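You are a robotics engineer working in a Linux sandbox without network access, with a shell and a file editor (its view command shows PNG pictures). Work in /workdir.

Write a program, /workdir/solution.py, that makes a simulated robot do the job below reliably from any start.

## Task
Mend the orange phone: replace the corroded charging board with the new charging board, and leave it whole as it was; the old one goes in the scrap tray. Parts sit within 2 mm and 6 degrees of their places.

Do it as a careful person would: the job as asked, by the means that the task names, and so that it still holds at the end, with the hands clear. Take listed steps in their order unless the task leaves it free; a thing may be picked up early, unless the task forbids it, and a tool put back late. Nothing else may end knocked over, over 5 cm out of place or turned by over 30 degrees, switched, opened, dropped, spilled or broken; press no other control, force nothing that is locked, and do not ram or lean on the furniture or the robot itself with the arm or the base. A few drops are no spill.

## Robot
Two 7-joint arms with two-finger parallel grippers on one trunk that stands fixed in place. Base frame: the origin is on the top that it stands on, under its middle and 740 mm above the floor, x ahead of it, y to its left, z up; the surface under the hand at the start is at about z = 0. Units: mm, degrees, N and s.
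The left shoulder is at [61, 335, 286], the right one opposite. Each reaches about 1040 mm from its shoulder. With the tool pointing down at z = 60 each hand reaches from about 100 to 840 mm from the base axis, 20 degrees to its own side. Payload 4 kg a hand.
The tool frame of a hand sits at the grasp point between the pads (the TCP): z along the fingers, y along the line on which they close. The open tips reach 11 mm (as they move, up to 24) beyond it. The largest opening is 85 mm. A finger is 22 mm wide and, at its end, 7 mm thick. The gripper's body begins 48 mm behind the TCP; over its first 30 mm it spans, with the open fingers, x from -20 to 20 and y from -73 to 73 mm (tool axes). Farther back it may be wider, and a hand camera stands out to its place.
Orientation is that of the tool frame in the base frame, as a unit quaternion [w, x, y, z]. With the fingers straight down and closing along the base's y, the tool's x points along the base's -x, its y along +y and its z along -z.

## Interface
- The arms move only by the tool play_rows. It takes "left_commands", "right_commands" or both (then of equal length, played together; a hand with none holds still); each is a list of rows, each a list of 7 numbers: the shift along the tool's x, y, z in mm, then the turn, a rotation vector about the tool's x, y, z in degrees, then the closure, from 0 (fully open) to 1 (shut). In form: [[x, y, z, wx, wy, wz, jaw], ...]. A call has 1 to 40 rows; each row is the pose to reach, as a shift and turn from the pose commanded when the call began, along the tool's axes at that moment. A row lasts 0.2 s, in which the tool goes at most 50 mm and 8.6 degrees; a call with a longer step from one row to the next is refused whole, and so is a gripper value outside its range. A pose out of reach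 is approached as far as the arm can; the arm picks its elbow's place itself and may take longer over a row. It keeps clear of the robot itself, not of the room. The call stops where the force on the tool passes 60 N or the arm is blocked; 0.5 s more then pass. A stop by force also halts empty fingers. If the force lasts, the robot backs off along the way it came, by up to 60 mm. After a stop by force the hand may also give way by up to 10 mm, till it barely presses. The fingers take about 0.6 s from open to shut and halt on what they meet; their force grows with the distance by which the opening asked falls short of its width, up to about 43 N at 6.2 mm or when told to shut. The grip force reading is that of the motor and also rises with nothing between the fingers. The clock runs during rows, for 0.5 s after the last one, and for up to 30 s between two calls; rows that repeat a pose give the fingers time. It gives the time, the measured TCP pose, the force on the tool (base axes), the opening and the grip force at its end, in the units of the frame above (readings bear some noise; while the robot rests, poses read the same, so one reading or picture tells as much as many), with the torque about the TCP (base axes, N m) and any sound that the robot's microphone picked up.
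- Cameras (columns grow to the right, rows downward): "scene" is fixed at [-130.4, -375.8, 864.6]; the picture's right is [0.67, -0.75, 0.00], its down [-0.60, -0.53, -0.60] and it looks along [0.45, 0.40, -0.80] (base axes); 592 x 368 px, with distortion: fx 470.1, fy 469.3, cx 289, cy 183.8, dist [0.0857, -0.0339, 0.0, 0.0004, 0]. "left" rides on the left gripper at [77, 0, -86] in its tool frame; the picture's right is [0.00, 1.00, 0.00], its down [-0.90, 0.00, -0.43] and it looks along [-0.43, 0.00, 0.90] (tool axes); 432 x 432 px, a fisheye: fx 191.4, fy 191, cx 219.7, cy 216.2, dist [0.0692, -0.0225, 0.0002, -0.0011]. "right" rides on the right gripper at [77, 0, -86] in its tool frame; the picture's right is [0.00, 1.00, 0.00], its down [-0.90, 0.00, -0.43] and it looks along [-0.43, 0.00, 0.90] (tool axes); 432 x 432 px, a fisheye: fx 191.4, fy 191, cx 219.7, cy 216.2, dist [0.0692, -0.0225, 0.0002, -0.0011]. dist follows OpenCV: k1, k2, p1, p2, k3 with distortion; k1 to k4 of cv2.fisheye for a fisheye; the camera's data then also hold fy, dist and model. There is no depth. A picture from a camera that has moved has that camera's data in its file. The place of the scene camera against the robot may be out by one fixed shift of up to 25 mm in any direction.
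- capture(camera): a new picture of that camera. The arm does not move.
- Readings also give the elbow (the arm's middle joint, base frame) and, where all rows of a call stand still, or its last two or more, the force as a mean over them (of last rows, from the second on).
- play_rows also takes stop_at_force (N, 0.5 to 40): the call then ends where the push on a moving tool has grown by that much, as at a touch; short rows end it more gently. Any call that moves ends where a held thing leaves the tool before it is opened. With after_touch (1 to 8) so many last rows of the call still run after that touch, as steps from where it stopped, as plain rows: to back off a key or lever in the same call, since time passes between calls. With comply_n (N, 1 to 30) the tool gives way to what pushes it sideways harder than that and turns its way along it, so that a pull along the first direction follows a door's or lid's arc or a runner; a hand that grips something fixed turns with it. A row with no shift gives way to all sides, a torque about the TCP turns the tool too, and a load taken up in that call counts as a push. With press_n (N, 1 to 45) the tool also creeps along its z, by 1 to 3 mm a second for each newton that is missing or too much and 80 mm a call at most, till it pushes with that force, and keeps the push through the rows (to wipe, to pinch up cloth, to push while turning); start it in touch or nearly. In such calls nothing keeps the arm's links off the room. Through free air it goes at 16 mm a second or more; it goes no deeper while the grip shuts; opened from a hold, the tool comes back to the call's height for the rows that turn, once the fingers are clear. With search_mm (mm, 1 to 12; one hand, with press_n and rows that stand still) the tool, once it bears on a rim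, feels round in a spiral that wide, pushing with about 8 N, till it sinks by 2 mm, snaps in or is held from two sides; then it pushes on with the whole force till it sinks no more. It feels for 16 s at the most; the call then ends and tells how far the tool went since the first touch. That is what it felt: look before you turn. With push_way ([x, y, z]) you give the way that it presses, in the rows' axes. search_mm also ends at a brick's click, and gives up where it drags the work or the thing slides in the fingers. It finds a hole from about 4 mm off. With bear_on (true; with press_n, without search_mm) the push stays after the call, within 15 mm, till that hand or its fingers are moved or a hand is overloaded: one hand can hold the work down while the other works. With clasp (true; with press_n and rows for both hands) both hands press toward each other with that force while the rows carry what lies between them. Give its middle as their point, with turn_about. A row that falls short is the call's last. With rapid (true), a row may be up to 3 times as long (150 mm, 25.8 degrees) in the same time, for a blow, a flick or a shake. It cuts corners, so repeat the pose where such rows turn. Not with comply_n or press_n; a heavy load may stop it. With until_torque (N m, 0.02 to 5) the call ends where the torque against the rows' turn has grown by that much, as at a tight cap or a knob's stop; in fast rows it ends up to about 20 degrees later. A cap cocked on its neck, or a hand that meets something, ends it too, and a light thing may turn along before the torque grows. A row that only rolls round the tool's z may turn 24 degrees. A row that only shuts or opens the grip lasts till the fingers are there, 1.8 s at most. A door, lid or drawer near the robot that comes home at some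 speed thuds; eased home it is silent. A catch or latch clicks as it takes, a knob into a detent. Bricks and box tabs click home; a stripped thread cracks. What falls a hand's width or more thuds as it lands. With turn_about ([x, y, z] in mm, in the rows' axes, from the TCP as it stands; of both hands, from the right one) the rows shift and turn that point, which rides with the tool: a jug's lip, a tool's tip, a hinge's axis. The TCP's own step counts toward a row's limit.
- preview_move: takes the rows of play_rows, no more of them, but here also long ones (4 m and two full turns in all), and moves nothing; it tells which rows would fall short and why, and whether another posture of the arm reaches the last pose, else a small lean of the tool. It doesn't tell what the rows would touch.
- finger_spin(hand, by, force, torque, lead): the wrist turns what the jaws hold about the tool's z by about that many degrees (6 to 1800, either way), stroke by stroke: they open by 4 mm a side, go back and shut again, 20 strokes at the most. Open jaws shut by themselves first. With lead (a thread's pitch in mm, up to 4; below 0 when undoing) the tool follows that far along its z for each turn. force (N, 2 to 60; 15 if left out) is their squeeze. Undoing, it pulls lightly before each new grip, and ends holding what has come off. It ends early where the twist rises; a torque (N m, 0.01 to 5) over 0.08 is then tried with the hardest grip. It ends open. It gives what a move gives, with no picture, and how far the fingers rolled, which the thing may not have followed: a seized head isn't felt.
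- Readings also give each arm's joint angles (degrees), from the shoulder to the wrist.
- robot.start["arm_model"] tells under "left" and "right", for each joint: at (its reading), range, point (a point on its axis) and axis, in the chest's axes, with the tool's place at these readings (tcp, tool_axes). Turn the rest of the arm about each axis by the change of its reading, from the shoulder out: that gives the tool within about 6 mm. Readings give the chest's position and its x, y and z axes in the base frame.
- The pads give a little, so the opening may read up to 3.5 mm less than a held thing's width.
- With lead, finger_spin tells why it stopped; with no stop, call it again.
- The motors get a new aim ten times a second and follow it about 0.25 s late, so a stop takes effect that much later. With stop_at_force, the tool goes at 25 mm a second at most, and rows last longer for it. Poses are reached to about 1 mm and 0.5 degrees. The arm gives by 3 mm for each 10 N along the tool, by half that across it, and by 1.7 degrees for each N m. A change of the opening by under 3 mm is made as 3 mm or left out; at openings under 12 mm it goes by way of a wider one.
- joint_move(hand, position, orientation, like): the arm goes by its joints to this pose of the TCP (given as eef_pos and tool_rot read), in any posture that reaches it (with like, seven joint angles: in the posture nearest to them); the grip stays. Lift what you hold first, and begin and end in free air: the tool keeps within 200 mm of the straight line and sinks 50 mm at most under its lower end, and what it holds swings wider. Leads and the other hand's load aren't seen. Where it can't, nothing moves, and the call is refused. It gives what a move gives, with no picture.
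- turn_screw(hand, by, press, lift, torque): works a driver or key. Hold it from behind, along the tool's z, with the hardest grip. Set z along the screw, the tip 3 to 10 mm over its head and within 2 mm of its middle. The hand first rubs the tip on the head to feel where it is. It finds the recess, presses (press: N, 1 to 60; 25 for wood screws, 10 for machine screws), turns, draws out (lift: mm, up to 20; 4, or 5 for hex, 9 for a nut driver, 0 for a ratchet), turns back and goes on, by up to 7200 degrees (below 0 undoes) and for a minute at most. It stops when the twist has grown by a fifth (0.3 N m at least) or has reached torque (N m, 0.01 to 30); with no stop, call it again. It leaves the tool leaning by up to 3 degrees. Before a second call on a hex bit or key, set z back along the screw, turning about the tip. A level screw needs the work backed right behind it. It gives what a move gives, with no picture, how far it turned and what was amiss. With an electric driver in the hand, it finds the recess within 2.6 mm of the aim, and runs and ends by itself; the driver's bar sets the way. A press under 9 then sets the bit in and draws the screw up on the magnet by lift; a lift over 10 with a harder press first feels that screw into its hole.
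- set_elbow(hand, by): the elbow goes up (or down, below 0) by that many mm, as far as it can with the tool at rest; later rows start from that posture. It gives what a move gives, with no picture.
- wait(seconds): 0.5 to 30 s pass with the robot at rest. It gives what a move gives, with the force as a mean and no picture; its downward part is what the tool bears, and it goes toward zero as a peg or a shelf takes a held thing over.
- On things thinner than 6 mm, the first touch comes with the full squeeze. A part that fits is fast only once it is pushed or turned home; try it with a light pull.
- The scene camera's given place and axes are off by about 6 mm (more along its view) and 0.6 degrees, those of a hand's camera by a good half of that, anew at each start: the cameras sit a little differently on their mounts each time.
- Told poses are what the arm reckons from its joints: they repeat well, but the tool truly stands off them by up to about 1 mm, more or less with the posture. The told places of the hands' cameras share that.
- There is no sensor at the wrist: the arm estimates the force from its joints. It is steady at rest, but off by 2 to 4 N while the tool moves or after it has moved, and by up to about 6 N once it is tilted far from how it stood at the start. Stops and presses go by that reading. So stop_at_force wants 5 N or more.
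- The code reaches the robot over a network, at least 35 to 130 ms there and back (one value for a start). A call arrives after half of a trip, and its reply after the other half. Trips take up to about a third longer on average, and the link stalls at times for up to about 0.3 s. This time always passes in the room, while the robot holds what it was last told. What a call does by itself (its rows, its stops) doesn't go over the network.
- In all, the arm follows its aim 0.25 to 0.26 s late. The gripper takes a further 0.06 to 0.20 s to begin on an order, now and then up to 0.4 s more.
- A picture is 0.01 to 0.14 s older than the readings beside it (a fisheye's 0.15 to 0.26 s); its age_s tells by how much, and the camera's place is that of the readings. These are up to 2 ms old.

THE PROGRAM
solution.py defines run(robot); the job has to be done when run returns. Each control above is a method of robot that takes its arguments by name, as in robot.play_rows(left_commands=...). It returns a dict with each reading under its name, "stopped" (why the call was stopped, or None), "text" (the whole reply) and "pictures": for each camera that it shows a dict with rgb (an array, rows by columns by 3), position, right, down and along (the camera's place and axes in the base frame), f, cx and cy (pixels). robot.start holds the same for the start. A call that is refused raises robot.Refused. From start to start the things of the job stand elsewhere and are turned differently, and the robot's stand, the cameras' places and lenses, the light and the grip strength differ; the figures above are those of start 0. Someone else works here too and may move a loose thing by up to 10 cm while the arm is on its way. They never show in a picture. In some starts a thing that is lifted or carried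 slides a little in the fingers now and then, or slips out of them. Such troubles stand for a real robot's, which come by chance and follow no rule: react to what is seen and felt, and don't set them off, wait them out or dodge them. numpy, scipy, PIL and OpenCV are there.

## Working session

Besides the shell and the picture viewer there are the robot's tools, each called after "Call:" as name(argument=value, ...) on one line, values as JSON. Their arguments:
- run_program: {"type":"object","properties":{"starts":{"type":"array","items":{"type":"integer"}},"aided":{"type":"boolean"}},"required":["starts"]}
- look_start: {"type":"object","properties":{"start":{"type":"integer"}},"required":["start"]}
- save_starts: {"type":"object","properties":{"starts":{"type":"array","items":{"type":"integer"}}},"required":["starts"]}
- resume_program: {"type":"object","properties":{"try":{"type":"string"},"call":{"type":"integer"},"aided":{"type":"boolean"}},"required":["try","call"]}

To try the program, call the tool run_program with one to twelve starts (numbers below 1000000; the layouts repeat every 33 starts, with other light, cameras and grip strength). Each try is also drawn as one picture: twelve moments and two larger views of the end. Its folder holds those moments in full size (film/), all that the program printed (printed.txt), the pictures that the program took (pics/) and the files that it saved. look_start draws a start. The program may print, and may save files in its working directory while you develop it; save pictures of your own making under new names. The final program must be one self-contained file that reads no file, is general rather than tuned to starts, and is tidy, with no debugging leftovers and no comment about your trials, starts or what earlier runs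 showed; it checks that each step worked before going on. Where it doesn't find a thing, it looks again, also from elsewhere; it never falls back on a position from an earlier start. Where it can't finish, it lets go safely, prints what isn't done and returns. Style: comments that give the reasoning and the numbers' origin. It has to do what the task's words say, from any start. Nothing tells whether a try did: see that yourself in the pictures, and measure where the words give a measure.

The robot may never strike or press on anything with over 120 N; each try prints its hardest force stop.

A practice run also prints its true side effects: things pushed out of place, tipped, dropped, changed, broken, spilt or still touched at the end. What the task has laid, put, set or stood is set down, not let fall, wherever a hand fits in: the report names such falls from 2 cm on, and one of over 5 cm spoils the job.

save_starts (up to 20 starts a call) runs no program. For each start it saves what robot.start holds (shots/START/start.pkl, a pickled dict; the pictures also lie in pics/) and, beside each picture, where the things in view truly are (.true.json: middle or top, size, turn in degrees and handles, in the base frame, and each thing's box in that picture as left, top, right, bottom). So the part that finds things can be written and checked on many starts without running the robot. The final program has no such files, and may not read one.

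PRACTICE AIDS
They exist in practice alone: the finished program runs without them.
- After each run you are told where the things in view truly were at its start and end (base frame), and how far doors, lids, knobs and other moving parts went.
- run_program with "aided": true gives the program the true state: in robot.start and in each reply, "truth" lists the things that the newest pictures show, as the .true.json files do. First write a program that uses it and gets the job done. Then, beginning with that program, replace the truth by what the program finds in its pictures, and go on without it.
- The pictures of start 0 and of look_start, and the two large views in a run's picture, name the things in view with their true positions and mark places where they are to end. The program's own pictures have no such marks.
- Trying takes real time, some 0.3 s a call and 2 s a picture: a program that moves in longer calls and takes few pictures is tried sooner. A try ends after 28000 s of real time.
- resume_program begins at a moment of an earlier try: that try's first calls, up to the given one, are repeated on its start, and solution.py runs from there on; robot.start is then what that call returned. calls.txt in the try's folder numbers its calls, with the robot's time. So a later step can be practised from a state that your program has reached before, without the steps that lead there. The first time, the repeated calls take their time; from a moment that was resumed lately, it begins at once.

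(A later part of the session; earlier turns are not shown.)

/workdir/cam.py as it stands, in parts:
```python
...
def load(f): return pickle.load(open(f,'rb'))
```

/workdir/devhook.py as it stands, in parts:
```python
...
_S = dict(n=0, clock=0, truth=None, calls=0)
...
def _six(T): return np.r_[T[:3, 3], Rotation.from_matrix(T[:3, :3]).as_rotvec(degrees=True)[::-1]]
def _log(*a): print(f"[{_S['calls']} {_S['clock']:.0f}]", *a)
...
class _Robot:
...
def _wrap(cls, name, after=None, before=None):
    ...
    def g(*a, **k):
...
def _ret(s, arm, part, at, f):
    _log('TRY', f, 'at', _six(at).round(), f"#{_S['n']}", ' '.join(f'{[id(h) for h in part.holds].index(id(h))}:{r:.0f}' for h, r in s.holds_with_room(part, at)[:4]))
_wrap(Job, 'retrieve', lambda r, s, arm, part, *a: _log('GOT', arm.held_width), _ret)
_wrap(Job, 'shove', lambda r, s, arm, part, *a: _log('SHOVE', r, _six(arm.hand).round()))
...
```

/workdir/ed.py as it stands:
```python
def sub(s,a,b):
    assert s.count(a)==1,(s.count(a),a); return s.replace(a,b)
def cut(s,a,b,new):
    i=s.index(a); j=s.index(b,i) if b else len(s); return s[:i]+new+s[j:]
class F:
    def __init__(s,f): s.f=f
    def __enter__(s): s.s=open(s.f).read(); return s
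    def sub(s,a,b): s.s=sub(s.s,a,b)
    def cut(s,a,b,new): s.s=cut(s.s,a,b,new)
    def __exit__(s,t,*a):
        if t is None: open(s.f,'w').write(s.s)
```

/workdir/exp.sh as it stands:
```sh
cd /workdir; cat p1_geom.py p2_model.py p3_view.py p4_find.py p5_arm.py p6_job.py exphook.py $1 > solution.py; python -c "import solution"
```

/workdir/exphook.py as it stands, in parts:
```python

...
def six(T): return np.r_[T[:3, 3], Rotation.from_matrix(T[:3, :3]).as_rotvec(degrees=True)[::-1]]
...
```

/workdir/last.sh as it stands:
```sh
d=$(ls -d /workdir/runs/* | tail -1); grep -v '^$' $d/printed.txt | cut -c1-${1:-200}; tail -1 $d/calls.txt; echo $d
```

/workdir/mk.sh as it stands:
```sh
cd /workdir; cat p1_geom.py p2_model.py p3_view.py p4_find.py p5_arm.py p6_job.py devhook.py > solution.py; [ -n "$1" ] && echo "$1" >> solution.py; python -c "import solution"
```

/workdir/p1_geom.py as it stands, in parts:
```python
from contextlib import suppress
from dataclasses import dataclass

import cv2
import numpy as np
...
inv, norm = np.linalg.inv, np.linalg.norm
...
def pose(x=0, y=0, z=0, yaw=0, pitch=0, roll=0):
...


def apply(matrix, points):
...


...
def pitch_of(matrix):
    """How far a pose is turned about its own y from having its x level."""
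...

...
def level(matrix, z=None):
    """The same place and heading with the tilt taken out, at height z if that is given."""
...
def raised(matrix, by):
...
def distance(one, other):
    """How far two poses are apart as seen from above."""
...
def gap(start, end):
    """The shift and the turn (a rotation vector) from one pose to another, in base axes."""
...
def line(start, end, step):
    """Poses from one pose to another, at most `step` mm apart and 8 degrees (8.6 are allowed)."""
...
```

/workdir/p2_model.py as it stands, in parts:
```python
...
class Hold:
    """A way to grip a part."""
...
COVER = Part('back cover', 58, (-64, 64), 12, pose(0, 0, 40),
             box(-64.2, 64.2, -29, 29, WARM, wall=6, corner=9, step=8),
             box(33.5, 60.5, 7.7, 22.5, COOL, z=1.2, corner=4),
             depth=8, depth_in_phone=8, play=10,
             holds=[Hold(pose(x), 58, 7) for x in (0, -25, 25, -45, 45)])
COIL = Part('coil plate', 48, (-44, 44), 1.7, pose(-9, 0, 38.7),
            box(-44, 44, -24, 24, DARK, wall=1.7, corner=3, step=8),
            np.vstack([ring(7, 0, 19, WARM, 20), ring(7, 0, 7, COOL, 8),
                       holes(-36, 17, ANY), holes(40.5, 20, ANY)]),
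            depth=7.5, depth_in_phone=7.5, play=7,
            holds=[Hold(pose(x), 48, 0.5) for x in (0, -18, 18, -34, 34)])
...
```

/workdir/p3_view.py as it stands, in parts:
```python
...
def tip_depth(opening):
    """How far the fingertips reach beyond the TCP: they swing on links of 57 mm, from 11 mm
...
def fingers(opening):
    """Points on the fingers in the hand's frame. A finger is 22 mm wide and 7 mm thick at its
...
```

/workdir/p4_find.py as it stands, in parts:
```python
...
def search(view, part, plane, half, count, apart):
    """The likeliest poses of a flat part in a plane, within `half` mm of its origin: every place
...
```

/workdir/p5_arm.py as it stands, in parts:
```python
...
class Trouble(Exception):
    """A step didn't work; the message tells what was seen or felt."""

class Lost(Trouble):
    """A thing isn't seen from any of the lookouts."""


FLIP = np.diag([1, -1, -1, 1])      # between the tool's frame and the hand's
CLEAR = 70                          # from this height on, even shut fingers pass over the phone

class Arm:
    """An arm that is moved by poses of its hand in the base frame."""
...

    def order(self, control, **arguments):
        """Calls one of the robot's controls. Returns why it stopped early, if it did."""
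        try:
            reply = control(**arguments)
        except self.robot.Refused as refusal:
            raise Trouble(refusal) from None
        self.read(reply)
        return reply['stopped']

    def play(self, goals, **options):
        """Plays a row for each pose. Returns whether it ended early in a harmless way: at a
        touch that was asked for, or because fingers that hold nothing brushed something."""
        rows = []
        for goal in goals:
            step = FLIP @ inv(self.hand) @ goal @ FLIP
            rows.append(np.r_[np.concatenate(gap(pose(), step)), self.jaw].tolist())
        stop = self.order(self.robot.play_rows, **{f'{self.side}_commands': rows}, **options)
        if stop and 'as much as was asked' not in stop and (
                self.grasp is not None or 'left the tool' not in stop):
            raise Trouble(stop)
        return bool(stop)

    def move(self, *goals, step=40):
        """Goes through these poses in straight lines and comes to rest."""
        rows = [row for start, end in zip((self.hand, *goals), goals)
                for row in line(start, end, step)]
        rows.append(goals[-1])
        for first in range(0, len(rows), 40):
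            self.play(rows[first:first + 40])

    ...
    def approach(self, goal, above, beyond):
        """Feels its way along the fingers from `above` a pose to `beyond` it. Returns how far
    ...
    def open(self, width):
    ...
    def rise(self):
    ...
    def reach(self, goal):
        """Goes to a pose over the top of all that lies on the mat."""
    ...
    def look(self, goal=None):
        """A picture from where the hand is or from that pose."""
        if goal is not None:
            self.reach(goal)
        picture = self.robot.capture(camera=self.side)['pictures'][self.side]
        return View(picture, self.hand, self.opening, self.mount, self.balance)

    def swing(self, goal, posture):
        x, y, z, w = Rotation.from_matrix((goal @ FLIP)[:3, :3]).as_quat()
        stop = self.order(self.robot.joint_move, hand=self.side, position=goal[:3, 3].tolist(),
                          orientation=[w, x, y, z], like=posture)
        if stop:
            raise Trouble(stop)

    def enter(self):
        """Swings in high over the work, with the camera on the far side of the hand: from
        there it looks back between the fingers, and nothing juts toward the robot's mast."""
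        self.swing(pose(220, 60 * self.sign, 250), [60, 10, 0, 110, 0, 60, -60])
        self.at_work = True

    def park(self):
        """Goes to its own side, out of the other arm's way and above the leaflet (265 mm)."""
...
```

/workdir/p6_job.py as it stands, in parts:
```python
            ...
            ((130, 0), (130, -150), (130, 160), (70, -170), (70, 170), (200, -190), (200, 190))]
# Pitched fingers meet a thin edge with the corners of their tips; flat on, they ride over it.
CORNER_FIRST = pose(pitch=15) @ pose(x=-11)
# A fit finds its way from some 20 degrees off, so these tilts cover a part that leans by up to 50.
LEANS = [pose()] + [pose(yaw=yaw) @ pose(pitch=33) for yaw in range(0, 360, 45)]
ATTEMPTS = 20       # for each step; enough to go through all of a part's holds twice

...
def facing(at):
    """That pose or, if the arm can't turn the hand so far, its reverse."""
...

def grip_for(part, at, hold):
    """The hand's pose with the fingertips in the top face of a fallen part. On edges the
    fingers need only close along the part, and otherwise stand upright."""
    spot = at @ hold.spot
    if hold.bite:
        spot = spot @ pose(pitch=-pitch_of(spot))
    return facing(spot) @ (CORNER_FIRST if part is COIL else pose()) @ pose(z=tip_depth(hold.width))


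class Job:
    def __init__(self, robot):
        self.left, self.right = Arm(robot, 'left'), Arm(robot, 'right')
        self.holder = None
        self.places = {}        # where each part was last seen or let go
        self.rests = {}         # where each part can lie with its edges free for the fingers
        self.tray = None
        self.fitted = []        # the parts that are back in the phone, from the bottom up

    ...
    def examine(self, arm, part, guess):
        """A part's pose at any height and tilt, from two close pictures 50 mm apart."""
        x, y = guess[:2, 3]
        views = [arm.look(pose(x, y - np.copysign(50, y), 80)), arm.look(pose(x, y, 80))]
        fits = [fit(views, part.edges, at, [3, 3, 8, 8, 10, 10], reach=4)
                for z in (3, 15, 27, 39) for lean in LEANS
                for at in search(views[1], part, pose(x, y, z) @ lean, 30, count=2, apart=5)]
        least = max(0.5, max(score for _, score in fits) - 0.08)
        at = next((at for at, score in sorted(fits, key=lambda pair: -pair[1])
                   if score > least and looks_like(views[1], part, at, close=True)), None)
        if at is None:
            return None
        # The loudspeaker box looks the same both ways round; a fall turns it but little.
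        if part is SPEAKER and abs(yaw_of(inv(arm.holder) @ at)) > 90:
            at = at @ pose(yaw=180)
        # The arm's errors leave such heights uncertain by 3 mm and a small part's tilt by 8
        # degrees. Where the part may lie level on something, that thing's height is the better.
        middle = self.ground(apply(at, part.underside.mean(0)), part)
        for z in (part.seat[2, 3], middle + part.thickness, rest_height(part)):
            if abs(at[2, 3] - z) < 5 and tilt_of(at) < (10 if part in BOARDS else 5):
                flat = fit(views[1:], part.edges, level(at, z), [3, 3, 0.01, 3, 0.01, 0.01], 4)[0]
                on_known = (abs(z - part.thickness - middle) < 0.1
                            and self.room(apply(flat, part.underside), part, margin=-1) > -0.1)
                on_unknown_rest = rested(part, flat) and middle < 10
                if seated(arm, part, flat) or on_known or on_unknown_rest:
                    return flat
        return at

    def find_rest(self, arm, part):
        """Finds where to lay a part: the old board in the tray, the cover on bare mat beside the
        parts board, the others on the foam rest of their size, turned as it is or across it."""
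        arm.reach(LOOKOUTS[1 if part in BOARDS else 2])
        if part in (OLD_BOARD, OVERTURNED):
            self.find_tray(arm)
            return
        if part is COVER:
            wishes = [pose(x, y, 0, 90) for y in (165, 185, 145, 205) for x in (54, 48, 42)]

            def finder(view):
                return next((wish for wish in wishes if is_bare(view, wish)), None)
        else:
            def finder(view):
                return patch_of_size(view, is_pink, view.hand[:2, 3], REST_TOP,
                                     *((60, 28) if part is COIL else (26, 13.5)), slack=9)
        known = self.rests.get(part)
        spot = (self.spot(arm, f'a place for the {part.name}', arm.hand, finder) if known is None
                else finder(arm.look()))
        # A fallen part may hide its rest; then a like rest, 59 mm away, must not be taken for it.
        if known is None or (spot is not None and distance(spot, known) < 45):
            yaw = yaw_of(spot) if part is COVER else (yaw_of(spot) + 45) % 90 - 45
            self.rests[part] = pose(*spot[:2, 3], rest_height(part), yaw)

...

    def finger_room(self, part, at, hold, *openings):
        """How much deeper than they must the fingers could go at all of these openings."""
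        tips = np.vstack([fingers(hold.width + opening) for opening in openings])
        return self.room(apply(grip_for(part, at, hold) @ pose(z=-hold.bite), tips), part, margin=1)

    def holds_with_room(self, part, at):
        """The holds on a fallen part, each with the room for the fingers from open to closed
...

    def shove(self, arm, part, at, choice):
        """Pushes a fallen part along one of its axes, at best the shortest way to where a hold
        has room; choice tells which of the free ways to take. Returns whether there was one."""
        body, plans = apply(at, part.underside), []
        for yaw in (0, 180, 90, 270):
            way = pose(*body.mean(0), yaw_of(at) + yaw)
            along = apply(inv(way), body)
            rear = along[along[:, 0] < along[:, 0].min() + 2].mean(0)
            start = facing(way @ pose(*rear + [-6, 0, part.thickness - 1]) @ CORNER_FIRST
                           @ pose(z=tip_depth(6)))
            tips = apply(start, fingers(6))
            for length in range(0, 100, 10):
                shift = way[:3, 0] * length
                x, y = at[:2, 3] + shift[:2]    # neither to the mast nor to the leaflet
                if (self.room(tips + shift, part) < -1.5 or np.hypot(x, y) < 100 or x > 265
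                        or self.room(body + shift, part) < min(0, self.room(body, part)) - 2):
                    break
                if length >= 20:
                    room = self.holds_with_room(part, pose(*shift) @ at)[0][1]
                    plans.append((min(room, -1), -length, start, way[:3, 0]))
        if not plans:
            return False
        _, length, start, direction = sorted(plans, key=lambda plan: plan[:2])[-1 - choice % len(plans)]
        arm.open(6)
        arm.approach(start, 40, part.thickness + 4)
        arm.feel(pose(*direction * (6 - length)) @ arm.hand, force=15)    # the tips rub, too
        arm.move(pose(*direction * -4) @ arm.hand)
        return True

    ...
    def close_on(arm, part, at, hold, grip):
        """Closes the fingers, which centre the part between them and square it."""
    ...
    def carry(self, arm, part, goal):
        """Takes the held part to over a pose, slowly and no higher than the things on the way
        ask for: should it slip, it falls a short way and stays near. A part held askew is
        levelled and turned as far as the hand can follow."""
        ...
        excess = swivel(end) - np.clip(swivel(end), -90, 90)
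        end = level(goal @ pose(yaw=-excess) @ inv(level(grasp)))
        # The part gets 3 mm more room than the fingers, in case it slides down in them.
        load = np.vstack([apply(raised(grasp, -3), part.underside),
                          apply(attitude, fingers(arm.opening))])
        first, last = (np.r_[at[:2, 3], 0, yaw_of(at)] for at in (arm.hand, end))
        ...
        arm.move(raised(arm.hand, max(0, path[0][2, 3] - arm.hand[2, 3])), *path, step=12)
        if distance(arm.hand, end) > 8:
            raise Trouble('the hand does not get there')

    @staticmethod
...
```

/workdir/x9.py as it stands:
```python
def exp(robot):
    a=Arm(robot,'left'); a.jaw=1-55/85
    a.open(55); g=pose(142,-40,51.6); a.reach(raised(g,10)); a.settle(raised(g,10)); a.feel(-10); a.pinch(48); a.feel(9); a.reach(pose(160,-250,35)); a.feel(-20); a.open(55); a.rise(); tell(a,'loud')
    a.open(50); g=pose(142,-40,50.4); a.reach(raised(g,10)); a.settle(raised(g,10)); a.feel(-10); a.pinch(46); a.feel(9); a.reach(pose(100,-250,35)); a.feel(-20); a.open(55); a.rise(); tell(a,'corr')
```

```bash
cd /workdir && grep -v '^$' runs/043_start43/printed.txt | grep -v TEXT | cut -c1-170 | sed -n 8,40p; sed -i "s/r\['text'\]\[:260\].replace('\\\\n', ' ')/[l[:200] for l in r['text'].split('\\\\n') if re.search('short|reach|limit', l)]/" devhook.py; grep TEXT devhook.py;  grep -v '^$' runs/043_start46/printed.txt | grep -v "TEXT\|examine\|REST\|LOC" | awk '/DROP coil/{p=1} p' | cut -c1-150 | head -50
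```

```text
[29 52] DROP back cover [142.  62.  69.] T(144,67,20 y19 t31)
back cover: injected
[37 65]    examine #10 back cover [142.8  70.5  25.9  18.4  -4.7 -30. ] [143.3  69.   23.6  19.8  -2.3 -24.5]
[37 65] LOC back cover [143.3  69.   23.6  19.8  -2.3 -24.5] T(144,67,20 y19 t31)
[39 84] REST back cover [ 54. 165.  12.  90.]
[39 84] TRY 0 at [143.  69.  24.  20.  -2. -24.] #11 2:0 3:0 4:0 0:-8
[45 102]    feel True [164.8  83.9  36.6  20.2  -4.3 -23.8] left 9.3 F [ 2.3 -0.1  2. ]
[47 105] GOT 58
[50 119]    feel True [ 57.7 187.1  25.9  88.2  -1.9   1.6] left 3.9 F [ 2.  -1.3  3.5]
[54 122]    confirm #12 score 0.91 d [-0.7  0.5  0.   0.  -0.   0. ]
[54 122] LOC back cover [ 56.5 162.3  12.   88.2  -0.    0. ] T(56,162,6 y88 t0)
[56 123] REST coil plate [175.3 163.4  14.7   0. ]
[58 124]    confirm #14 score 0.00 d [0. 0. 0. 0. 0. 0.]
Stopped: the coil plate can't be found. Not done: take out the coil plate, take out the loudspeaker box, scrap the corroded board, put in the new board, put back the loud
[76 186] END
            if k == 'play_rows' and re.search('short|reach|limit', r['text']): _log('TEXT', [l[:200] for l in r['text'].split('\n') if re.search('short|reach|limit', l)])
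[266 496] DROP coil plate [177. -12.  62.] T(179,36,7 y1 t14)
coil plate: injected
[276 523] TRY 0 at [179.  36.   9.   0.  -0. -11.] #54 0:-3 1:-3 2:-3 3:-3
[282 540]    feel False [234.6  35.3  28.    0.6 -14.9  -0.1] left 0.9 F [0.  1.  1.1]
[284 553]    feel False [178.6  34.9  28.1   0.6 -14.9  -0.1] left 0.1 F [ 0.5 -0.7  1.8]
[285 554] SHOVE True [183.  35.  28.   1. -15.  -0.]
coil plate: it had to be pushed to where there is more room
[295 582] TRY 1 at [128.  36.   9.   0.  -0. -12.] #58 3:0 0:-3 2:-3 4:-3
[301 600]    feel True [ 88.4  41.6  28.6  -1.5  14.7 -12. ] left 9.9 F [0.1 0.8 1. ]
coil plate: the fingers closed to 45.2 mm
[315 632] TRY 2 at [128.  37.   9.  -1.  -0. -11.] #62 3:0 0:-3 1:-3 2:-3
[326 656]    feel True [ 87.4  41.   27.9  -2.3  14.9 -10.2] left 8.7 F [ 0.5 -0.2  2.1]
coil plate: the fingers closed to 46.0 mm
[340 685] TRY 3 at [128.  37.   8.  -1.   0. -11.] #66 3:0 0:-3 1:-3 2:-3
[347 704]    feel False [183.3  35.2  28.7  -1.6 -14.8  -0.5] left 1.0 F [ 0.2 -0.2  0.6]
[348 710]    feel False [157.5  35.3  28.4  -1.5 -14.8  -0.5] left 0.6 F [-0.1 -0.4  0.1]
[349 711] SHOVE True [161.  36.  28.  -2. -15.  -0.]
coil plate: it had to be pushed to where there is more room
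[359 735] TRY 4 at [107.  38.   8.  -0.   1. -12.] #70 1:0 3:0 0:-4 2:-4
[366 755]    feel True [ 82.7  43.3  28.4  -1.8  15.1 -12.2] left 10.0 F [-0.3 -1.1  2. ]
[370 758] GOT 48
coil plate: stopped in row 5 (right hand): the held thing left the tool; the commanded pose is now the measured one
[381 790] TRY 0 at [100.  37.   8.   3.   0. -15.] #74 0:0 1:0 3:0 2:-5
[388 810]    feel True [ 93.9  43.   29.5   1.   14.5 -14.3] left 11.2 F [-0.3 -0.3  0.7]
coil plate: the fingers closed to 44.8 mm
[402 845] TRY 1 at [ 99.  38.   7.   3.   1. -14.] #78 3:0 0:-1 1:-1 2:-6
[413 869]    feel True [ 93.9  43.1  28.8   1.5  14.3 -14.3] left 11.6 F [-0.5  0.2  1.8]
coil plate: the fingers closed to 44.8 mm
[427 903] TRY 2 at [100.  37.   9.   4.   4. -15.] #82 0:0 1:0 3:0 2:-6
[432 915]    feel True [ 66.   45.9  53.2   2.9  14.3 -15.3] left 33.1 F [0.5 0.1 0.1]
coil plate: the fingers are stopped before they reach it
[442 943] TRY 3 at [ 99.  37.   7.   3.   0. -15.] #86 0:-1 1:-1 3:-1 2:-6
[448 953]    feel True [55.7 34.9 71.9  2.4 15.3 -0.5] left 46.0 F [-0.5  1.2 -0.4]
[449 959]    feel False [81.6 35.9 71.5  2.4 15.3 -0.5] left 0.5 F [-0.1  1.  -1.8]
[450 960] SHOVE True [78. 36. 72.  2. 15. -0.]
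coil plate: it had to be pushed to where there is more room
[460 989] TRY 4 at [100.  37.   9.   3.  -1. -12.] #90 0:0 1:0 3:0 2:-3
[466 1007]    feel True [ 76.2  40.7  28.5   1.7  14.8 -12.5] left 9.6 F [-0.2  1.6  0.6]
[470 1011] GOT 48
coil plate: stopped in row 6 (right hand): the held thing left the tool; the commanded pose is now the measured one
[481 1045] TRY 0 at [ 96.  37.   8.   0.   0. -15.] #94 0:0 1:0 3:0 2:-5
[490 1066]    feel True [ 89.4  42.7  29.8  -1.5  14.7 -14.5] left 11.6 F [-0.6  0.8  1.8]
coil plate: the fingers closed to 44.8 mm
[504 1101] TRY 1 at [ 96.  37.   9.   0.   0. -15.] #98 0:0 1:0 3:0 2:-5
[513 1123]    feel True [ 71.7  43.1  29.2  -1.5  14.8 -14.8] left 10.4 F [-1.9  0.6  2.8]
coil plate: the fingers closed to 45.2 mm
[527 1159] TRY 2 at [ 95.  37.   8.   0.   1. -14.] #102 0:0 1:0 3:0 2:-5
[534 1172]    feel True [ 64.2  49.2  58.1  -1.5  14.7 -14.6] left 41.6 F [-0.8  0.  -1.5]
coil plate: the fingers are stopped before they reach it
[544 1205] TRY 3 at [ 95.  37.   8.   1.   1. -14.] #106 1:0 3:0 0:-1 2:-6
```

```bash
cd /workdir && grep -v '^$' runs/043_start45/printed.txt | grep -v "TEXT\|examine\|REST\|LOC" | awk '/DROP coil/{p=1} p' | cut -c1-150 | grep -A2 TRY | grep -v "^--" | head -30; grep -n "press\|move(" x9.py x10.py x8.py | head -20; cat > x13.py <<'E'
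def exp(robot):
    R=Arm(robot,'right'); R.at_work=True
    print(robot.start['right_joint angles'], robot.start['right_elbow'], six(R.hand))
    print([j['range'] for j in robot.start['arm_model']['right']['joints']] if 'arm_model' in robot.start else '')
    old=R.read
    def read(r):
        old(r); print(r['right_joint angles'],six(R.hand),[l[:300] for l in r['text'].split('\n') if not re.match(r'(left|right|chest)[_ ]|clock',l)])
    import re
    R.read=read
    R.reach(pose(178,10,78))
    R.reach(pose(130,0,150))
E
sh exp.sh x13.py
```

```text
[214 411] TRY 0 at [180. 113.   7.   1.  -0.  -0.] #44 3:-1 4:-4 0:-5 1:-5
[220 427]    feel True [142.7 113.5  34.5   0.3  14.9   0.1] left 3.9 F [-0.2  0.7  2.3]
coil plate: the fingers closed to 44.8 mm
[234 461] TRY 1 at [180. 114.   7.   1.  -0.  -0.] #48 3:-1 4:-4 0:-5 1:-5
[239 475]    feel False [141.5 113.6  30.3   0.8  14.9   0. ] left 0.5 F [0.2 0.2 1.2]
coil plate: the fingers closed to 44.8 mm
[252 507] TRY 2 at [181. 114.   7.   1.  -0.  -0.] #52 3:-1 4:-4 0:-5 1:-5
[259 524]    feel True [143.2 114.4  33.7   0.6  14.9   0.3] left 3.4 F [ 1.4 -0.2  8.3]
coil plate: the fingers closed to 45.9 mm
[273 555] TRY 3 at [181. 114.   7.   1.  -0.  -0.] #56 3:-1 4:-4 0:-5 1:-5
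[280 574]    feel True [235.5 115.4  30.6   0.6 -15.4   0.2] left 4.5 F [ 0.3  0.3 -0.3]
[281 580]    feel False [209.7 115.   30.7   0.6 -15.4   0.2] left 0.3 F [ 1.3  0.4 -0.9]
[292 610] TRY 4 at [161. 114.   7.   1.  -0.  -0.] #60 1:0 3:0 0:-5 2:-5
[307 636]    feel False [137.3 113.6  29.    0.5  15.1  -0.2] left 0.6 F [1.1 0.6 0.7]
coil plate: the fingers closed to 45.1 mm
[320 664] TRY 5 at [161. 113.   7.   1.  -0.  -0.] #64 1:0 3:0 0:-5 2:-5
[329 683]    feel False [122.2 112.2  28.4   1.   15.1  -0.2] left 0.5 F [0.3 0.9 2.1]
coil plate: the fingers closed to 44.8 mm
[342 710] TRY 6 at [162. 109.   7.   4.  -0.  10.] #68 4:0 2:-1 0:-3 1:-4
[355 736]    feel True [189.4 108.2  26.8   5.9  15.7   8.9] left 9.0 F [0.5 0.4 1.8]
[359 740] GOT 48
[374 773] TRY 0 at [165. 111.   7.   6.  -0.  -0.] #72 1:0 3:0 0:-1 2:-5
[385 794]    feel False [140.7 108.2  28.8   6.2  15.2  -0.8] left 0.4 F [0.6 0.6 1.3]
coil plate: the fingers closed to 45.1 mm
[398 830] TRY 1 at [165. 108.   7.   9.  -0.   8.] #76 2:0 4:0 0:-2 1:-5
[408 853]    feel True [193.2 110.5  29.3   9.7  15.5   7.5] left 11.4 F [2.1 1.3 2.9]
[412 856] GOT 48
[466 944] TRY 0 at [110.  92.  18.  50.   0.  -0.] #87 0:0 2:0 4:0 1:-11
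[473 962]    feel False [110.   91.8  29.7  49.8   0.   -0.1] left 0.3 F [ 0.7  0.5 -0.8]
[474 964] GOT 58
x10.py:3:    def test(key,width,yaw,pitch,home,press=1,dx=0):
x10.py:13:        if press: do(a.move,a.hand@pose(z=-press),step=1.5)
x10.py:17:        print(key,width,pitch,press,'OK  ' if t['foot_top_z'][0]>2 else 'FAIL',log,t['tilt'])
x10.py:19:    test('coil',48,0,15,(139,-165)); a.reach(pose(139,-165,70)); a.open(55); g=pose(139,-165,0,0,15)@pose(-11,0,28); a.reach(g); a.feel(-14); a.pinch(48); a.move(raised(a.hand,10),step=2); a.move(raised(a.hand,40),pose(39,125,45)@a.hand,step=12); a.feel(-20); a.open(55); a.rise(); tell(a,'coil')
x8.py:8:    for press,pitch,roll,dy in [(1,20,0,0),(3,20,0,0),(1,20,-3,0),(1,-20,0,0),(1,20,-4,2),(1,35,-2,2),(1,10,-2,2),(1,20,3,2)]:
x8.py:12:        if press: do(a.move,a.hand@pose(z=-press),step=1.5)
x8.py:15:        t=tell(a,'coil',f'{press} {pitch} {roll} z{z} {log}')
```

Call:
resume_program(try="043_start43", call=56, aided=true)

```text
start 43: the program ran to its end; ended at 124 s after 0 calls; force stops 0; side effects: none; picture: runs/044_start43/film.png
truly, at the start (base frame, mm): new charging board middle [87.0, -158.0, 15.0], turned -90.0 degrees; phone body middle [187.0, 10.0, 31.0], turned -90.0 degrees; orange back cover middle [187.0, 10.0, 34.0], turned -90.0 degrees; scrap tray top [245.0, -115.0, 4.0], turned 157.0 degrees; leaflet middle [482.0, -3.0, 133.0], turned -98.0 degrees; scrap tray middle [245.0, -115.0, 12.0], turned 157.0 degrees; parts board middle [177.0, 195.0, 7.0], turned -90.0 degrees
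truly, at the end (base frame, mm): rugged phone battery middle [184.0, 10.0, 32.0], turned -90.0 degrees; new charging board middle [87.0, -158.0, 15.0], turned -90.0 degrees; coil plate middle [177.0, 9.0, 39.0], turned -92.0 degrees; phone body middle [187.0, 10.0, 31.0], turned -90.0 degrees; orange back cover middle [56.0, 162.0, 6.0], turned -2.0 degrees; corroded charging board middle [138.0, 10.0, 34.0], turned -89.0 degrees; scrap tray top [245.0, -115.0, 4.0], turned 157.0 degrees; parts board middle [177.0, 196.0, 7.0], turned -90.0 degrees; parts board middle [87.0, -158.0, 7.0], turned -90.0 degrees; scrap tray middle [245.0, -115.0, 12.0], turned 157.0 degrees; leaflet middle [482.0, -3.0, 133.0], turned -98.0 degrees
```

```bash
cd /workdir && sh last.sh 700
```

```text
[75.2, 48.6, -24.4, 93.2, 27.4, 42.0, -24.1] [145.7, -28.2, 566.1] [ 57.4 186.4  33.2  88.2  -1.5   1.9]
Traceback (most recent call last):
  File "solution.py", line 1208, in run
    try: exp(robot)
         ~~~^^^^^^^
  File "solution.py", line 1214, in exp
    print([j['range'] for j in robot.start['arm_model']['right']['joints']] if 'arm_model' in robot.start else '')
                               ~~~~~~~~~~~~~~~~~~~~~~~~~~~~~~~~~^^^^^^^^^^
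KeyError: 'joints'
56 123.5 s capture
/workdir/runs/044_start43
```

```bash
cd /workdir && cat > x13.py <<'E'
def exp(robot):
    import re
    R=Arm(robot,'right'); R.at_work=True; R.jaw=1-R.opening/85
    print(str(robot.start['arm_model']['right'])[:700])
    old=R.read
    def read(r):
        old(r); print(r['right_joint angles'],r['right_elbow'],six(R.hand),[l[:400] for l in r['text'].split('\n') if not re.match(r'(left|right|chest)[_ ]|clock',l)])
    R.read=read
    print(robot.preview_move(right_commands=[[0,0,-10,0,0,0,R.jaw],[0,0,-40,0,0,0,R.jaw]])['text'])
    R.rise()
    R.read(robot.set_elbow(hand='right',by=-40))
    R.rise()
    R.reach(pose(178,10,78))
E
sh exp.sh x13.py
```

```text
(no output)
```

Call:
resume_program(try="043_start43", call=56, aided=true)

```text
start 43: the program ran to its end; ended at 127 s after 5 calls; force stops 0; side effects: none; picture: runs/045_start43/film.png
truly, at the start (base frame, mm): new charging board middle [87.0, -158.0, 15.0], turned -90.0 degrees; phone body middle [187.0, 10.0, 31.0], turned -90.0 degrees; orange back cover middle [187.0, 10.0, 34.0], turned -90.0 degrees; scrap tray top [245.0, -115.0, 4.0], turned 157.0 degrees; leaflet middle [482.0, -3.0, 133.0], turned -98.0 degrees; scrap tray middle [245.0, -115.0, 12.0], turned 157.0 degrees; parts board middle [177.0, 195.0, 7.0], turned -90.0 degrees
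truly, at the end (base frame, mm): rugged phone battery middle [184.0, 10.0, 32.0], turned -90.0 degrees; new charging board middle [87.0, -158.0, 15.0], turned -90.0 degrees; coil plate middle [177.0, 9.0, 39.0], turned -92.0 degrees; phone body middle [187.0, 10.0, 31.0], turned -90.0 degrees; orange back cover middle [56.0, 162.0, 6.0], turned -2.0 degrees; corroded charging board middle [138.0, 10.0, 34.0], turned -89.0 degrees; scrap tray top [245.0, -115.0, 4.0], turned 157.0 degrees; parts board middle [177.0, 196.0, 7.0], turned -90.0 degrees; parts board middle [87.0, -158.0, 7.0], turned -90.0 degrees; scrap tray middle [245.0, -115.0, 12.0], turned 157.0 degrees; leaflet middle [482.0, -3.0, 133.0], turned -98.0 degrees
```

```bash
cd /workdir && sh last.sh 800
```

```text
{'at': [-27.54, 20.19, -67.6, 86.08, 18.66, 86.12, 139.92], 'range': [[-175.0, 175.0], [-126.0, 126.0], [-175.0, 175.0], [2.0, 145.0], [-175.0, 175.0], [-117.0, 117.0], [-175.0, 175.0]], 'point': [[60.0, -330.0, -128.3], [57.5, -334.8, 0.0], [119.0, -374.0, 197.5], [179.6, -402.9, 397.0], [335.0, -264.4, 385.0], [415.8, -196.2, 377.9], [415.8, -196.0, 210.4]], 'axis': [[0.0, 0.0, 1.0], [0.4624, 0.8867, 0.0], [-0.3061, 0.1596, -0.9385], [-0.5931, 0.7392, 0.3192], [-0.7638, -0.6419, 0.0671], [-0.6434, 0.7656, -0.0001], [-0.0005, -0.0003, 1.0]], 'slides': [False, False, False, False, False, False, False], 'tcp': [415.8, -196.0, 68.4], 'tool_axes': [[-1.0, 0.0006, -0.0005], [0.0006, 1.0, 0.0003]
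every row is in reach
[75.2, 48.6, -24.4, 93.2, 27.4, 42.0, -24.1] [146.0, -28.1, 566.0] [ 57.3 186.6  33.1  88.2  -1.5   1.9] []
[69.1, 51.6, -35.4, 93.0, 39.0, 45.9, -33.1] [183.0, -26.0, 550.0] [ 57.4 186.6  33.1  88.2  -1.5   1.9] []
[69.2, 51.6, -35.4, 93.0, 38.9, 45.9, -33.0] [183.0, -26.0, 550.0] [ 57.4 186.6  33.1  88.2  -1.5   1.9] []
[69.2, 51.6, -35.4, 93.0, 38.9, 45.9, -33.0] [181.9, -26.0, 549.9] [ 57.4 186.6  33.1  88.2  -1.5   1.9] []
61 127.4 s play_rows
/workdir/runs/045_start43
```

```bash
cd /workdir && cat > x13.py <<'E'
def exp(robot):
    import re
    R=Arm(robot,'right'); R.at_work=True; R.jaw=1-R.opening/85
    old=R.read
    def read(r):
        old(r); print(r['right_joint angles'],r['right_elbow'],six(R.hand),r['stopped'],[l[:600] for l in r['text'].split('\n') if not re.match(r'(left|right)_|chest|clock',l)], [k for k in r if not re.match(r'(left|right)_|chest|clock',k)])
    R.read=read
    R.rise()
    R.move(pose(10,0,10)@R.hand,step=3)
    R.move(pose(0,-10,10)@R.hand,step=3)
    R.move(R.hand@pose(yaw=-20),step=3)
    R.rise()
E
sh exp.sh x13.py
```

```text
(no output)
```

Call:
resume_program(try="043_start43", call=56, aided=true)

```text
start 43: the program ran to its end; ended at 130 s after 5 calls; force stops 0; side effects: none; picture: runs/046_start43/film.png
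truly, at the start (base frame, mm): new charging board middle [87.0, -158.0, 15.0], turned -90.0 degrees; phone body middle [187.0, 10.0, 31.0], turned -90.0 degrees; orange back cover middle [187.0, 10.0, 34.0], turned -90.0 degrees; scrap tray top [245.0, -115.0, 4.0], turned 157.0 degrees; leaflet middle [482.0, -3.0, 133.0], turned -98.0 degrees; scrap tray middle [245.0, -115.0, 12.0], turned 157.0 degrees; parts board middle [177.0, 195.0, 7.0], turned -90.0 degrees
truly, at the end (base frame, mm): rugged phone battery middle [184.0, 10.0, 32.0], turned -90.0 degrees; new charging board middle [87.0, -158.0, 15.0], turned -90.0 degrees; coil plate middle [177.0, 9.0, 39.0], turned -92.0 degrees; phone body middle [187.0, 10.0, 31.0], turned -90.0 degrees; orange back cover middle [56.0, 162.0, 6.0], turned -2.0 degrees; corroded charging board middle [138.0, 10.0, 34.0], turned -89.0 degrees; scrap tray top [245.0, -115.0, 4.0], turned 157.0 degrees; parts board middle [177.0, 196.0, 7.0], turned -90.0 degrees; parts board middle [87.0, -158.0, 7.0], turned -90.0 degrees; scrap tray middle [245.0, -115.0, 12.0], turned 157.0 degrees; leaflet middle [482.0, -3.0, 133.0], turned -98.0 degrees
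```

```bash
cd /workdir && sh last.sh 900
```

```text
[75.2, 48.6, -24.4, 93.2, 27.4, 42.0, -24.1] [146.0, -28.1, 566.0] [ 57.3 186.6  33.1  88.2  -1.5   1.9] None ["right hand out of reach, approached as far as the arm can: row 1 (row 1: the arm would meet the robot's body; short by 12.0 mm and 1.0 degrees)", "right joints allow a turn about the tool's z of: [0.0, 0.0]"] ['stopped', 'text', 'right hand out of reach, approached as far as the arm can', "right joints allow a turn about the tool's z of", 'truth', 'pictures']
[75.0, 48.5, -24.5, 93.2, 27.3, 42.1, -24.0] [146.9, -29.0, 566.9] [ 58.7 186.4  34.1  88.2  -1.5   1.9] None ["right hand out of reach, approached as far as the arm can: row 2 (row 2: the arm would meet the robot's body; short by 4.0 mm and 0.0 degrees)", "right joints allow a turn about the tool's z of: [0.0, 0.0]"] ['stopped', 'text', 'right hand out of reach, approached as far as the arm can', "right joints allow a turn about the tool's z of", 'truth', 'pictures']
[74.5, 46.5, -24.9, 95.2, 26.9, 42.0, -24.1] [146.8, -39.0, 578.3] [ 58.6 175.6  44.7  88.2  -1.5   1.9] None ["right joints allow a turn about the tool's z of: [190.0, -230.0]"] ['stopped', 'text', "right joints allow a turn about the tool's z of", 'truth', 'pictures']
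[77.8, 45.4, -19.5, 95.3, 21.3, 40.7, -39.6] [128.9, -39.8, 582.9] [ 58.8 176.3  44.6  68.   -1.2   2.1] None ["right joints allow a turn about the tool's z of: [170.0, -250.0]"] ['stopped', 'text', "right joints allow a turn about the tool's z of", 'truth', 'pictures']
[77.3, 44.0, -20.8, 92.1, 19.6, 47.3, -38.0] [130.0, -47.9, 589.9] [ 58.3 176.   69.7  68.    0.    0.2] None ["right joints allow a turn about the tool's z of: [170.0, -250.0]"] ['stopped', 'text', "right joints allow a turn about the tool's z of", 'truth', 'pictures']
61 129.7 s play_rows
/workdir/runs/046_start43
```

```bash
cd /workdir && cat > x13.py <<'E'
def exp(robot):
    import re
    L=Arm(robot,'left'); R=Arm(robot,'right')
    L.park(); R.park()
    for a in (R,L):
        a.enter(); s=-a.sign
        for yaw in (0,90*s):
          for z in (30,150):
            out=[]
            for x in (20,54,90,130,180,240):
                a.reach(pose(x,125*s,max(z,70),yaw))
                gs=[pose(x,125*s,z,yaw)]+[pose(x,(125+k)*s,z,yaw) for k in range(8,300,8)]
                rows=[np.r_[np.concatenate(gap(pose(),FLIP@inv(a.hand)@g@FLIP)),0].tolist() for g in gs]
                t=robot.preview_move(**{a.side+'_commands':rows})['text']
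                m=re.search(r'row (\d+): ([^;]*)',t); out.append((x,round(a.hand[1,3]),(125+8*(int(m[1])-1))*s if m else 'all',m[2][-5:] if m else ''))
            print(a.side,yaw,z,out)
        a.park()
E
sh exp.sh x13.py
```

```text
(no output)
```

Call:
run_program(starts=[43], aided=true)

```text
start 43: the program ran to its end; ended at 144 s after 106 calls; force stops 0; side effects: none; picture: runs/047_start43/film.png
truly, at the start (base frame, mm): new charging board middle [87.0, -158.0, 15.0], turned -90.0 degrees; phone body middle [187.0, 10.0, 31.0], turned -90.0 degrees; orange back cover middle [187.0, 10.0, 34.0], turned -90.0 degrees; scrap tray top [245.0, -115.0, 4.0], turned 157.0 degrees; leaflet middle [482.0, -3.0, 133.0], turned -98.0 degrees; scrap tray middle [245.0, -115.0, 12.0], turned 157.0 degrees; parts board middle [177.0, 195.0, 7.0], turned -90.0 degrees
truly, at the end (base frame, mm): new charging board middle [87.0, -158.0, 15.0], turned -90.0 degrees; phone body middle [187.0, 10.0, 31.0], turned -90.0 degrees; orange back cover middle [187.0, 10.0, 34.0], turned -90.0 degrees; scrap tray top [245.0, -115.0, 4.0], turned 157.0 degrees; parts board middle [177.0, 195.0, 7.0], turned -90.0 degrees; scrap tray middle [245.0, -115.0, 12.0], turned 157.0 degrees; leaflet middle [482.0, -3.0, 133.0], turned -98.0 degrees
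```

```bash
cd /workdir && sh last.sh 900
```

```text
right 0 30 [(20, 127, 221, ' body'), (54, 125, 213, ' body'), (90, 126, 213, ' body'), (130, 125, 245, 'r arm'), (180, 125, 405, 'lder)'), (240, 124, 389, 'lder)')]
right 0 150 [(20, 126, 213, 'r arm'), (54, 125, 205, ' body'), (90, 125, 213, ' body'), (130, 126, 253, 'r arm'), (180, 125, 381, 'lder)'), (240, 124, 373, 'lder)')]
right 90 30 [(20, 126, 197, ' body'), (54, 125, 189, ' body'), (90, 125, 189, ' body'), (130, 125, 221, ' body'), (180, 125, 293, ' body'), (240, 126, 389, 'lder)')]
right 90 150 [(20, 124, 189, 'r arm'), (54, 125, 173, 'r arm'), (90, 125, 181, 'r arm'), (130, 125, 205, 'r arm'), (180, 125, 293, ' body'), (240, 125, 373, 'lder)')]
left 0 30 [(20, -125, -221, ' body'), (54, -125, -213, ' body'), (90, -124, -213, ' body'), (130, -125, -253, 'r arm'), (180, -126, -405, 'lder)'), (240, -125, -389, 'lder)')]
left 0 150 [(20, -125, -213, 'r arm'), (54, -125, -205, ' body'), (90, -125, -213, ' body'), (130, -125, -253, 'r arm'), (180, -125, -381, 'lder)'), (240, -125, -373, 'lder)')]
left -90 30 [(20, -125, -197, ' body'), (54, -125, -189, ' body'), (90, -125, -189, ' body'), (130, -125, -221, ' body'), (180, -125, -293, ' body'), (240, -125, -389, 'lder)')]
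left -90 150 [(20, -125, -189, 'r arm'), (54, -125, -173, 'r arm'), (90, -125, -181, 'r arm'), (130, -125, -205, 'r arm'), (180, -124, -293, ' body'), (240, -125, -373, 'lder)')]
106 144.4 s joint_move
/workdir/runs/047_start43
```

```bash
cd /workdir && grep -c TEXT runs/043*/printed.txt; python - <<'E'
import json,glob,numpy as np
R=set()
for f in sorted(glob.glob('shots/*/pics/*.true.json')):
    T=json.load(open(f)); T=T if isinstance(T,list) else T.get('things',T)
    for t in T:
        if t['name'].startswith('new') and 'centre' in t: R.add((t['centre'][1],t['centre'][0],t['yaw']+90))
print(len(R),sorted(R)[:9])
E
python - <<'E'
from ed import F
import os; os.chdir('/workdir')
with F('p1_geom.py') as f:
    f.sub("from dataclasses import dataclass\n","from dataclasses import dataclass\nfrom itertools import product\n")
with F('p5_arm.py') as f:
    f.sub('''class Lost(Trouble):''','''class OutOfReach(Trouble):
    """The arm would meet the robot's own body or mast."""


class Lost(Trouble):''')
    f.cut("    def order(self","    def move(",'''    def order(self, control, **arguments):
        try:
            reply = control(**arguments)
        except self.robot.Refused as refusal:
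            raise Trouble(refusal) from None
        self.read(reply)
        return reply

    def send(self, goals, **options):
        steps = [gap(pose(), FLIP @ inv(self.hand) @ goal @ FLIP) for goal in goals]
        rows = [np.r_[shift, turn, self.jaw].tolist() for shift, turn in steps]
        return self.order(self.robot.play_rows, **{f'{self.side}_commands': rows}, **options)

    def play(self, goals, **options):
        """Plays a row for each pose. Returns whether it ended early in a harmless way: at a
        touch that was asked for, or because fingers that hold nothing brushed something."""
        reply = self.send(goals, **options)
        stop = reply['stopped']
        if stop and 'as much as was asked' not in stop and (
                self.grasp is not None or 'left the tool' not in stop):
            raise Trouble(stop)
        if not stop and 'out of reach' in reply['text'] and norm(gap(self.hand, goals[-1])[0]) > 3:
            # At the bound of its reach the arm can't even rise, so it is drawn back from there.
            inward = gap(self.hand, MIDDLE)[0]
            self.send(line(self.hand, pose(*25 * inward / norm(inward)) @ self.hand, 7))
            raise OutOfReach("it is out of the arm's reach")
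        return bool(stop)

''')
    f.sub("CLEAR = 70  ","MIDDLE = pose(200, 0, 150)          # over the phone, where both arms move freely\nCLEAR = 70  ")
    f.sub('''        """A picture from where the hand is or from that pose."""
        if goal is not None:
            self.reach(goal)
''','''        """A picture from where the hand is, or from as near to that pose as it gets."""
        if goal is not None:
            with suppress(OutOfReach):
                self.reach(goal)
''')
    f.cut("        stop = self.order(self.robot.joint_move","    def enter","""        reply = self.order(self.robot.joint_move, hand=self.side, position=goal[:3, 3].tolist(),
                           orientation=[w, x, y, z], like=posture)
        if reply['stopped']:
            raise Trouble(reply['stopped'])

""")
with F('p6_job.py') as f:
    f.cut("# Pitched fingers meet","# A fit finds","")
    f.cut("def grip_for(","class Job:",'''def corner_first(pitch):
    """From a place to the middle of the fingertips that meet it with their lower corners."""
    return pose(pitch=pitch) @ pose(x=-11 * np.sign(pitch))


def grips_for(part, at):
    """The holds on a fallen part, each with the hand's pose that has the fingertips at its top
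    face. On edges the fingers need only close along the part, and otherwise stand upright.
    The coil plate is so thin that flat or slanting tips ride over an edge that lies on the
    ground: they meet it corner first, and slant up to 15 degrees less than it does."""
    styles = product((15, 0), (15, -15)) if part is COIL else [(0, 0)]
    for (less, pitch), hold in product(styles, part.holds):
        spot = at @ hold.spot
        spot = facing(spot @ pose(pitch=-pitch_of(spot)) if hold.bite else spot)
        roll = np.clip(np.degrees(np.arcsin(spot[2, 1])), -less, less)
        width, sag = hold.width * np.cos(np.radians(roll)), hold.width / 2 * np.sin(np.radians(roll))
        yield (Hold(hold.spot, width, hold.bite), spot @ pose(roll=-roll) @ pose(z=-abs(sag))
               @ corner_first(pitch) @ pose(z=tip_depth(width)))


''')
    f.cut("    def finger_room","    def shove",'''    def finger_room(self, part, hold, grip, *wider):
        """How much deeper than they must the fingers could go, opened wider than the hold by
        each of these amounts."""
        tips = np.vstack([fingers(hold.width + more) for more in wider])
        return self.room(apply(grip @ pose(z=-hold.bite), tips), part, margin=1.5)

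    def grips_with_room(self, part, at):
        """The grips on a fallen part, the roomiest first, each with the room for its fingers
        from open to closed. That is counted up to 0: enough is enough."""
        grips = [(min(0, round(self.finger_room(part, hold, grip, 7, -2))), hold, grip)
                 for hold, grip in grips_for(part, at)]
        return sorted(grips, key=lambda entry: -entry[0])

    def retrieve(self, arm, part, at, failures):
        """Takes up a fallen part, after each failure by another grip, or else pushes it to a
        better place."""
        ranked = self.grips_with_room(part, at)
        # Its height is uncertain, so a grip is worth a try even if it seems to lack 2 mm.
        grips = [entry for entry in ranked if entry[0] >= -2]
        if (not grips or failures % 4 == 3) and self.shove(arm, part, at, failures // 4):
            raise Trouble('it had to be pushed to where there is more room')
        _, hold, grip = (grips or ranked)[failures % len(grips or ranked)]
        # The fingers go down till they touch, unless they would then close on a rest as well.
        # Closing makes them 2 mm longer; a rest, or the edge of a board, is at least 5 mm high.
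        outer, inner = (self.finger_room(part, hold, grip, more) for more in (7, -2))
        depth = part.depth + 5 if outer < inner + 4.5 else min(part.depth + 3, hold.bite + inner)
        arm.open(hold.width + 7)
        reached = arm.approach(grip, 40, depth)
        if reached < -5:
            raise Trouble('the fingers are stopped before they reach it')
        if reached < depth - 2.5:
            arm.move(arm.hand @ pose(z=-1), step=1.1)     # so that they bear on what it lies on
        self.close_on(arm, part, at, hold, grip)

''')
    f.sub("""            start = facing(way @ pose(*rear + [-6, 0, part.thickness - 1]) @ CORNER_FIRST
                           @ pose(z=tip_depth(6)))""","""            start = facing(way @ pose(*rear + [-6, 0, part.thickness - 1]) @ corner_first(15)
                           @ pose(z=tip_depth(6)))""")
    f.sub("room = self.holds_with_room(part, pose(*shift) @ at)[0][1]","room = self.grips_with_room(part, pose(*shift) @ at)[0][0]")
    f.sub("""                    return flat
        return at
""","""                    return flat
        room = self.room(apply(at, part.underside), part, margin=-1)
        return raised(at, -room) if abs(room) < 4 else at
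""")
    f.sub("""        end = level(goal @ pose(yaw=-excess) @ inv(level(grasp)))
""","""        end = level(goal @ pose(yaw=-excess) @ inv(level(grasp)))
        if part is COVER:       # farther out than its place, the upper arm meets the trunk
            end[1, 3] = min(end[1, 3], COVER_Y + 3)
""")
    f.sub("for y in (165, 185, 145, 205) for x in (54, 48, 42)]","for y in (COVER_Y, COVER_Y - 20) for x in (54, 48, 42)]")
    f.sub("ATTEMPTS = 20 ","COVER_Y = 165       # the cover is laid this far to the left, 20 mm within the right arm's reach\nATTEMPTS = 20 ")
    f.sub("""        if distance(arm.hand, end) > 8:
            raise Trouble('the hand does not get there')
""","")
with F('devhook.py') as f:
    f.cut("""    _log('TRY', f,""","_wrap(Job, 'retrieve'","""    G = s.grips_with_room(part, at); H = [e for e in G if e[0] >= -2] or G; r, h, g = H[f % len(H)]
    _log('TRY', f, 'at', _six(at).round(), f"#{_S['n']}", f'{len(H)} best {G[0][0]} use {r} w{h.width:.0f}', _six(h.spot)[:2].round(), _six(g)[3:].round())
""")
E
cd /workdir; sh mk.sh "ATTEMPTS=14; SEED=2; MOST=3; INJECT={'coil':.9}"
```

```text
runs/043_start43/printed.txt:13
runs/043_start45/printed.txt:0
runs/043_start46/printed.txt:17
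runs/043_start47/printed.txt:0
32 [(-208.0, 59.0, -19.0), (-203.0, 99.0, 25.0), (-193.0, 99.0, -9.0), (-191.0, 80.0, -20.0), (-189.0, 76.0, 18.0), (-189.0, 85.0, -16.0), (-186.0, 74.0, 6.0), (-185.0, 77.0, 13.0), (-185.0, 80.0, -24.0)]
```

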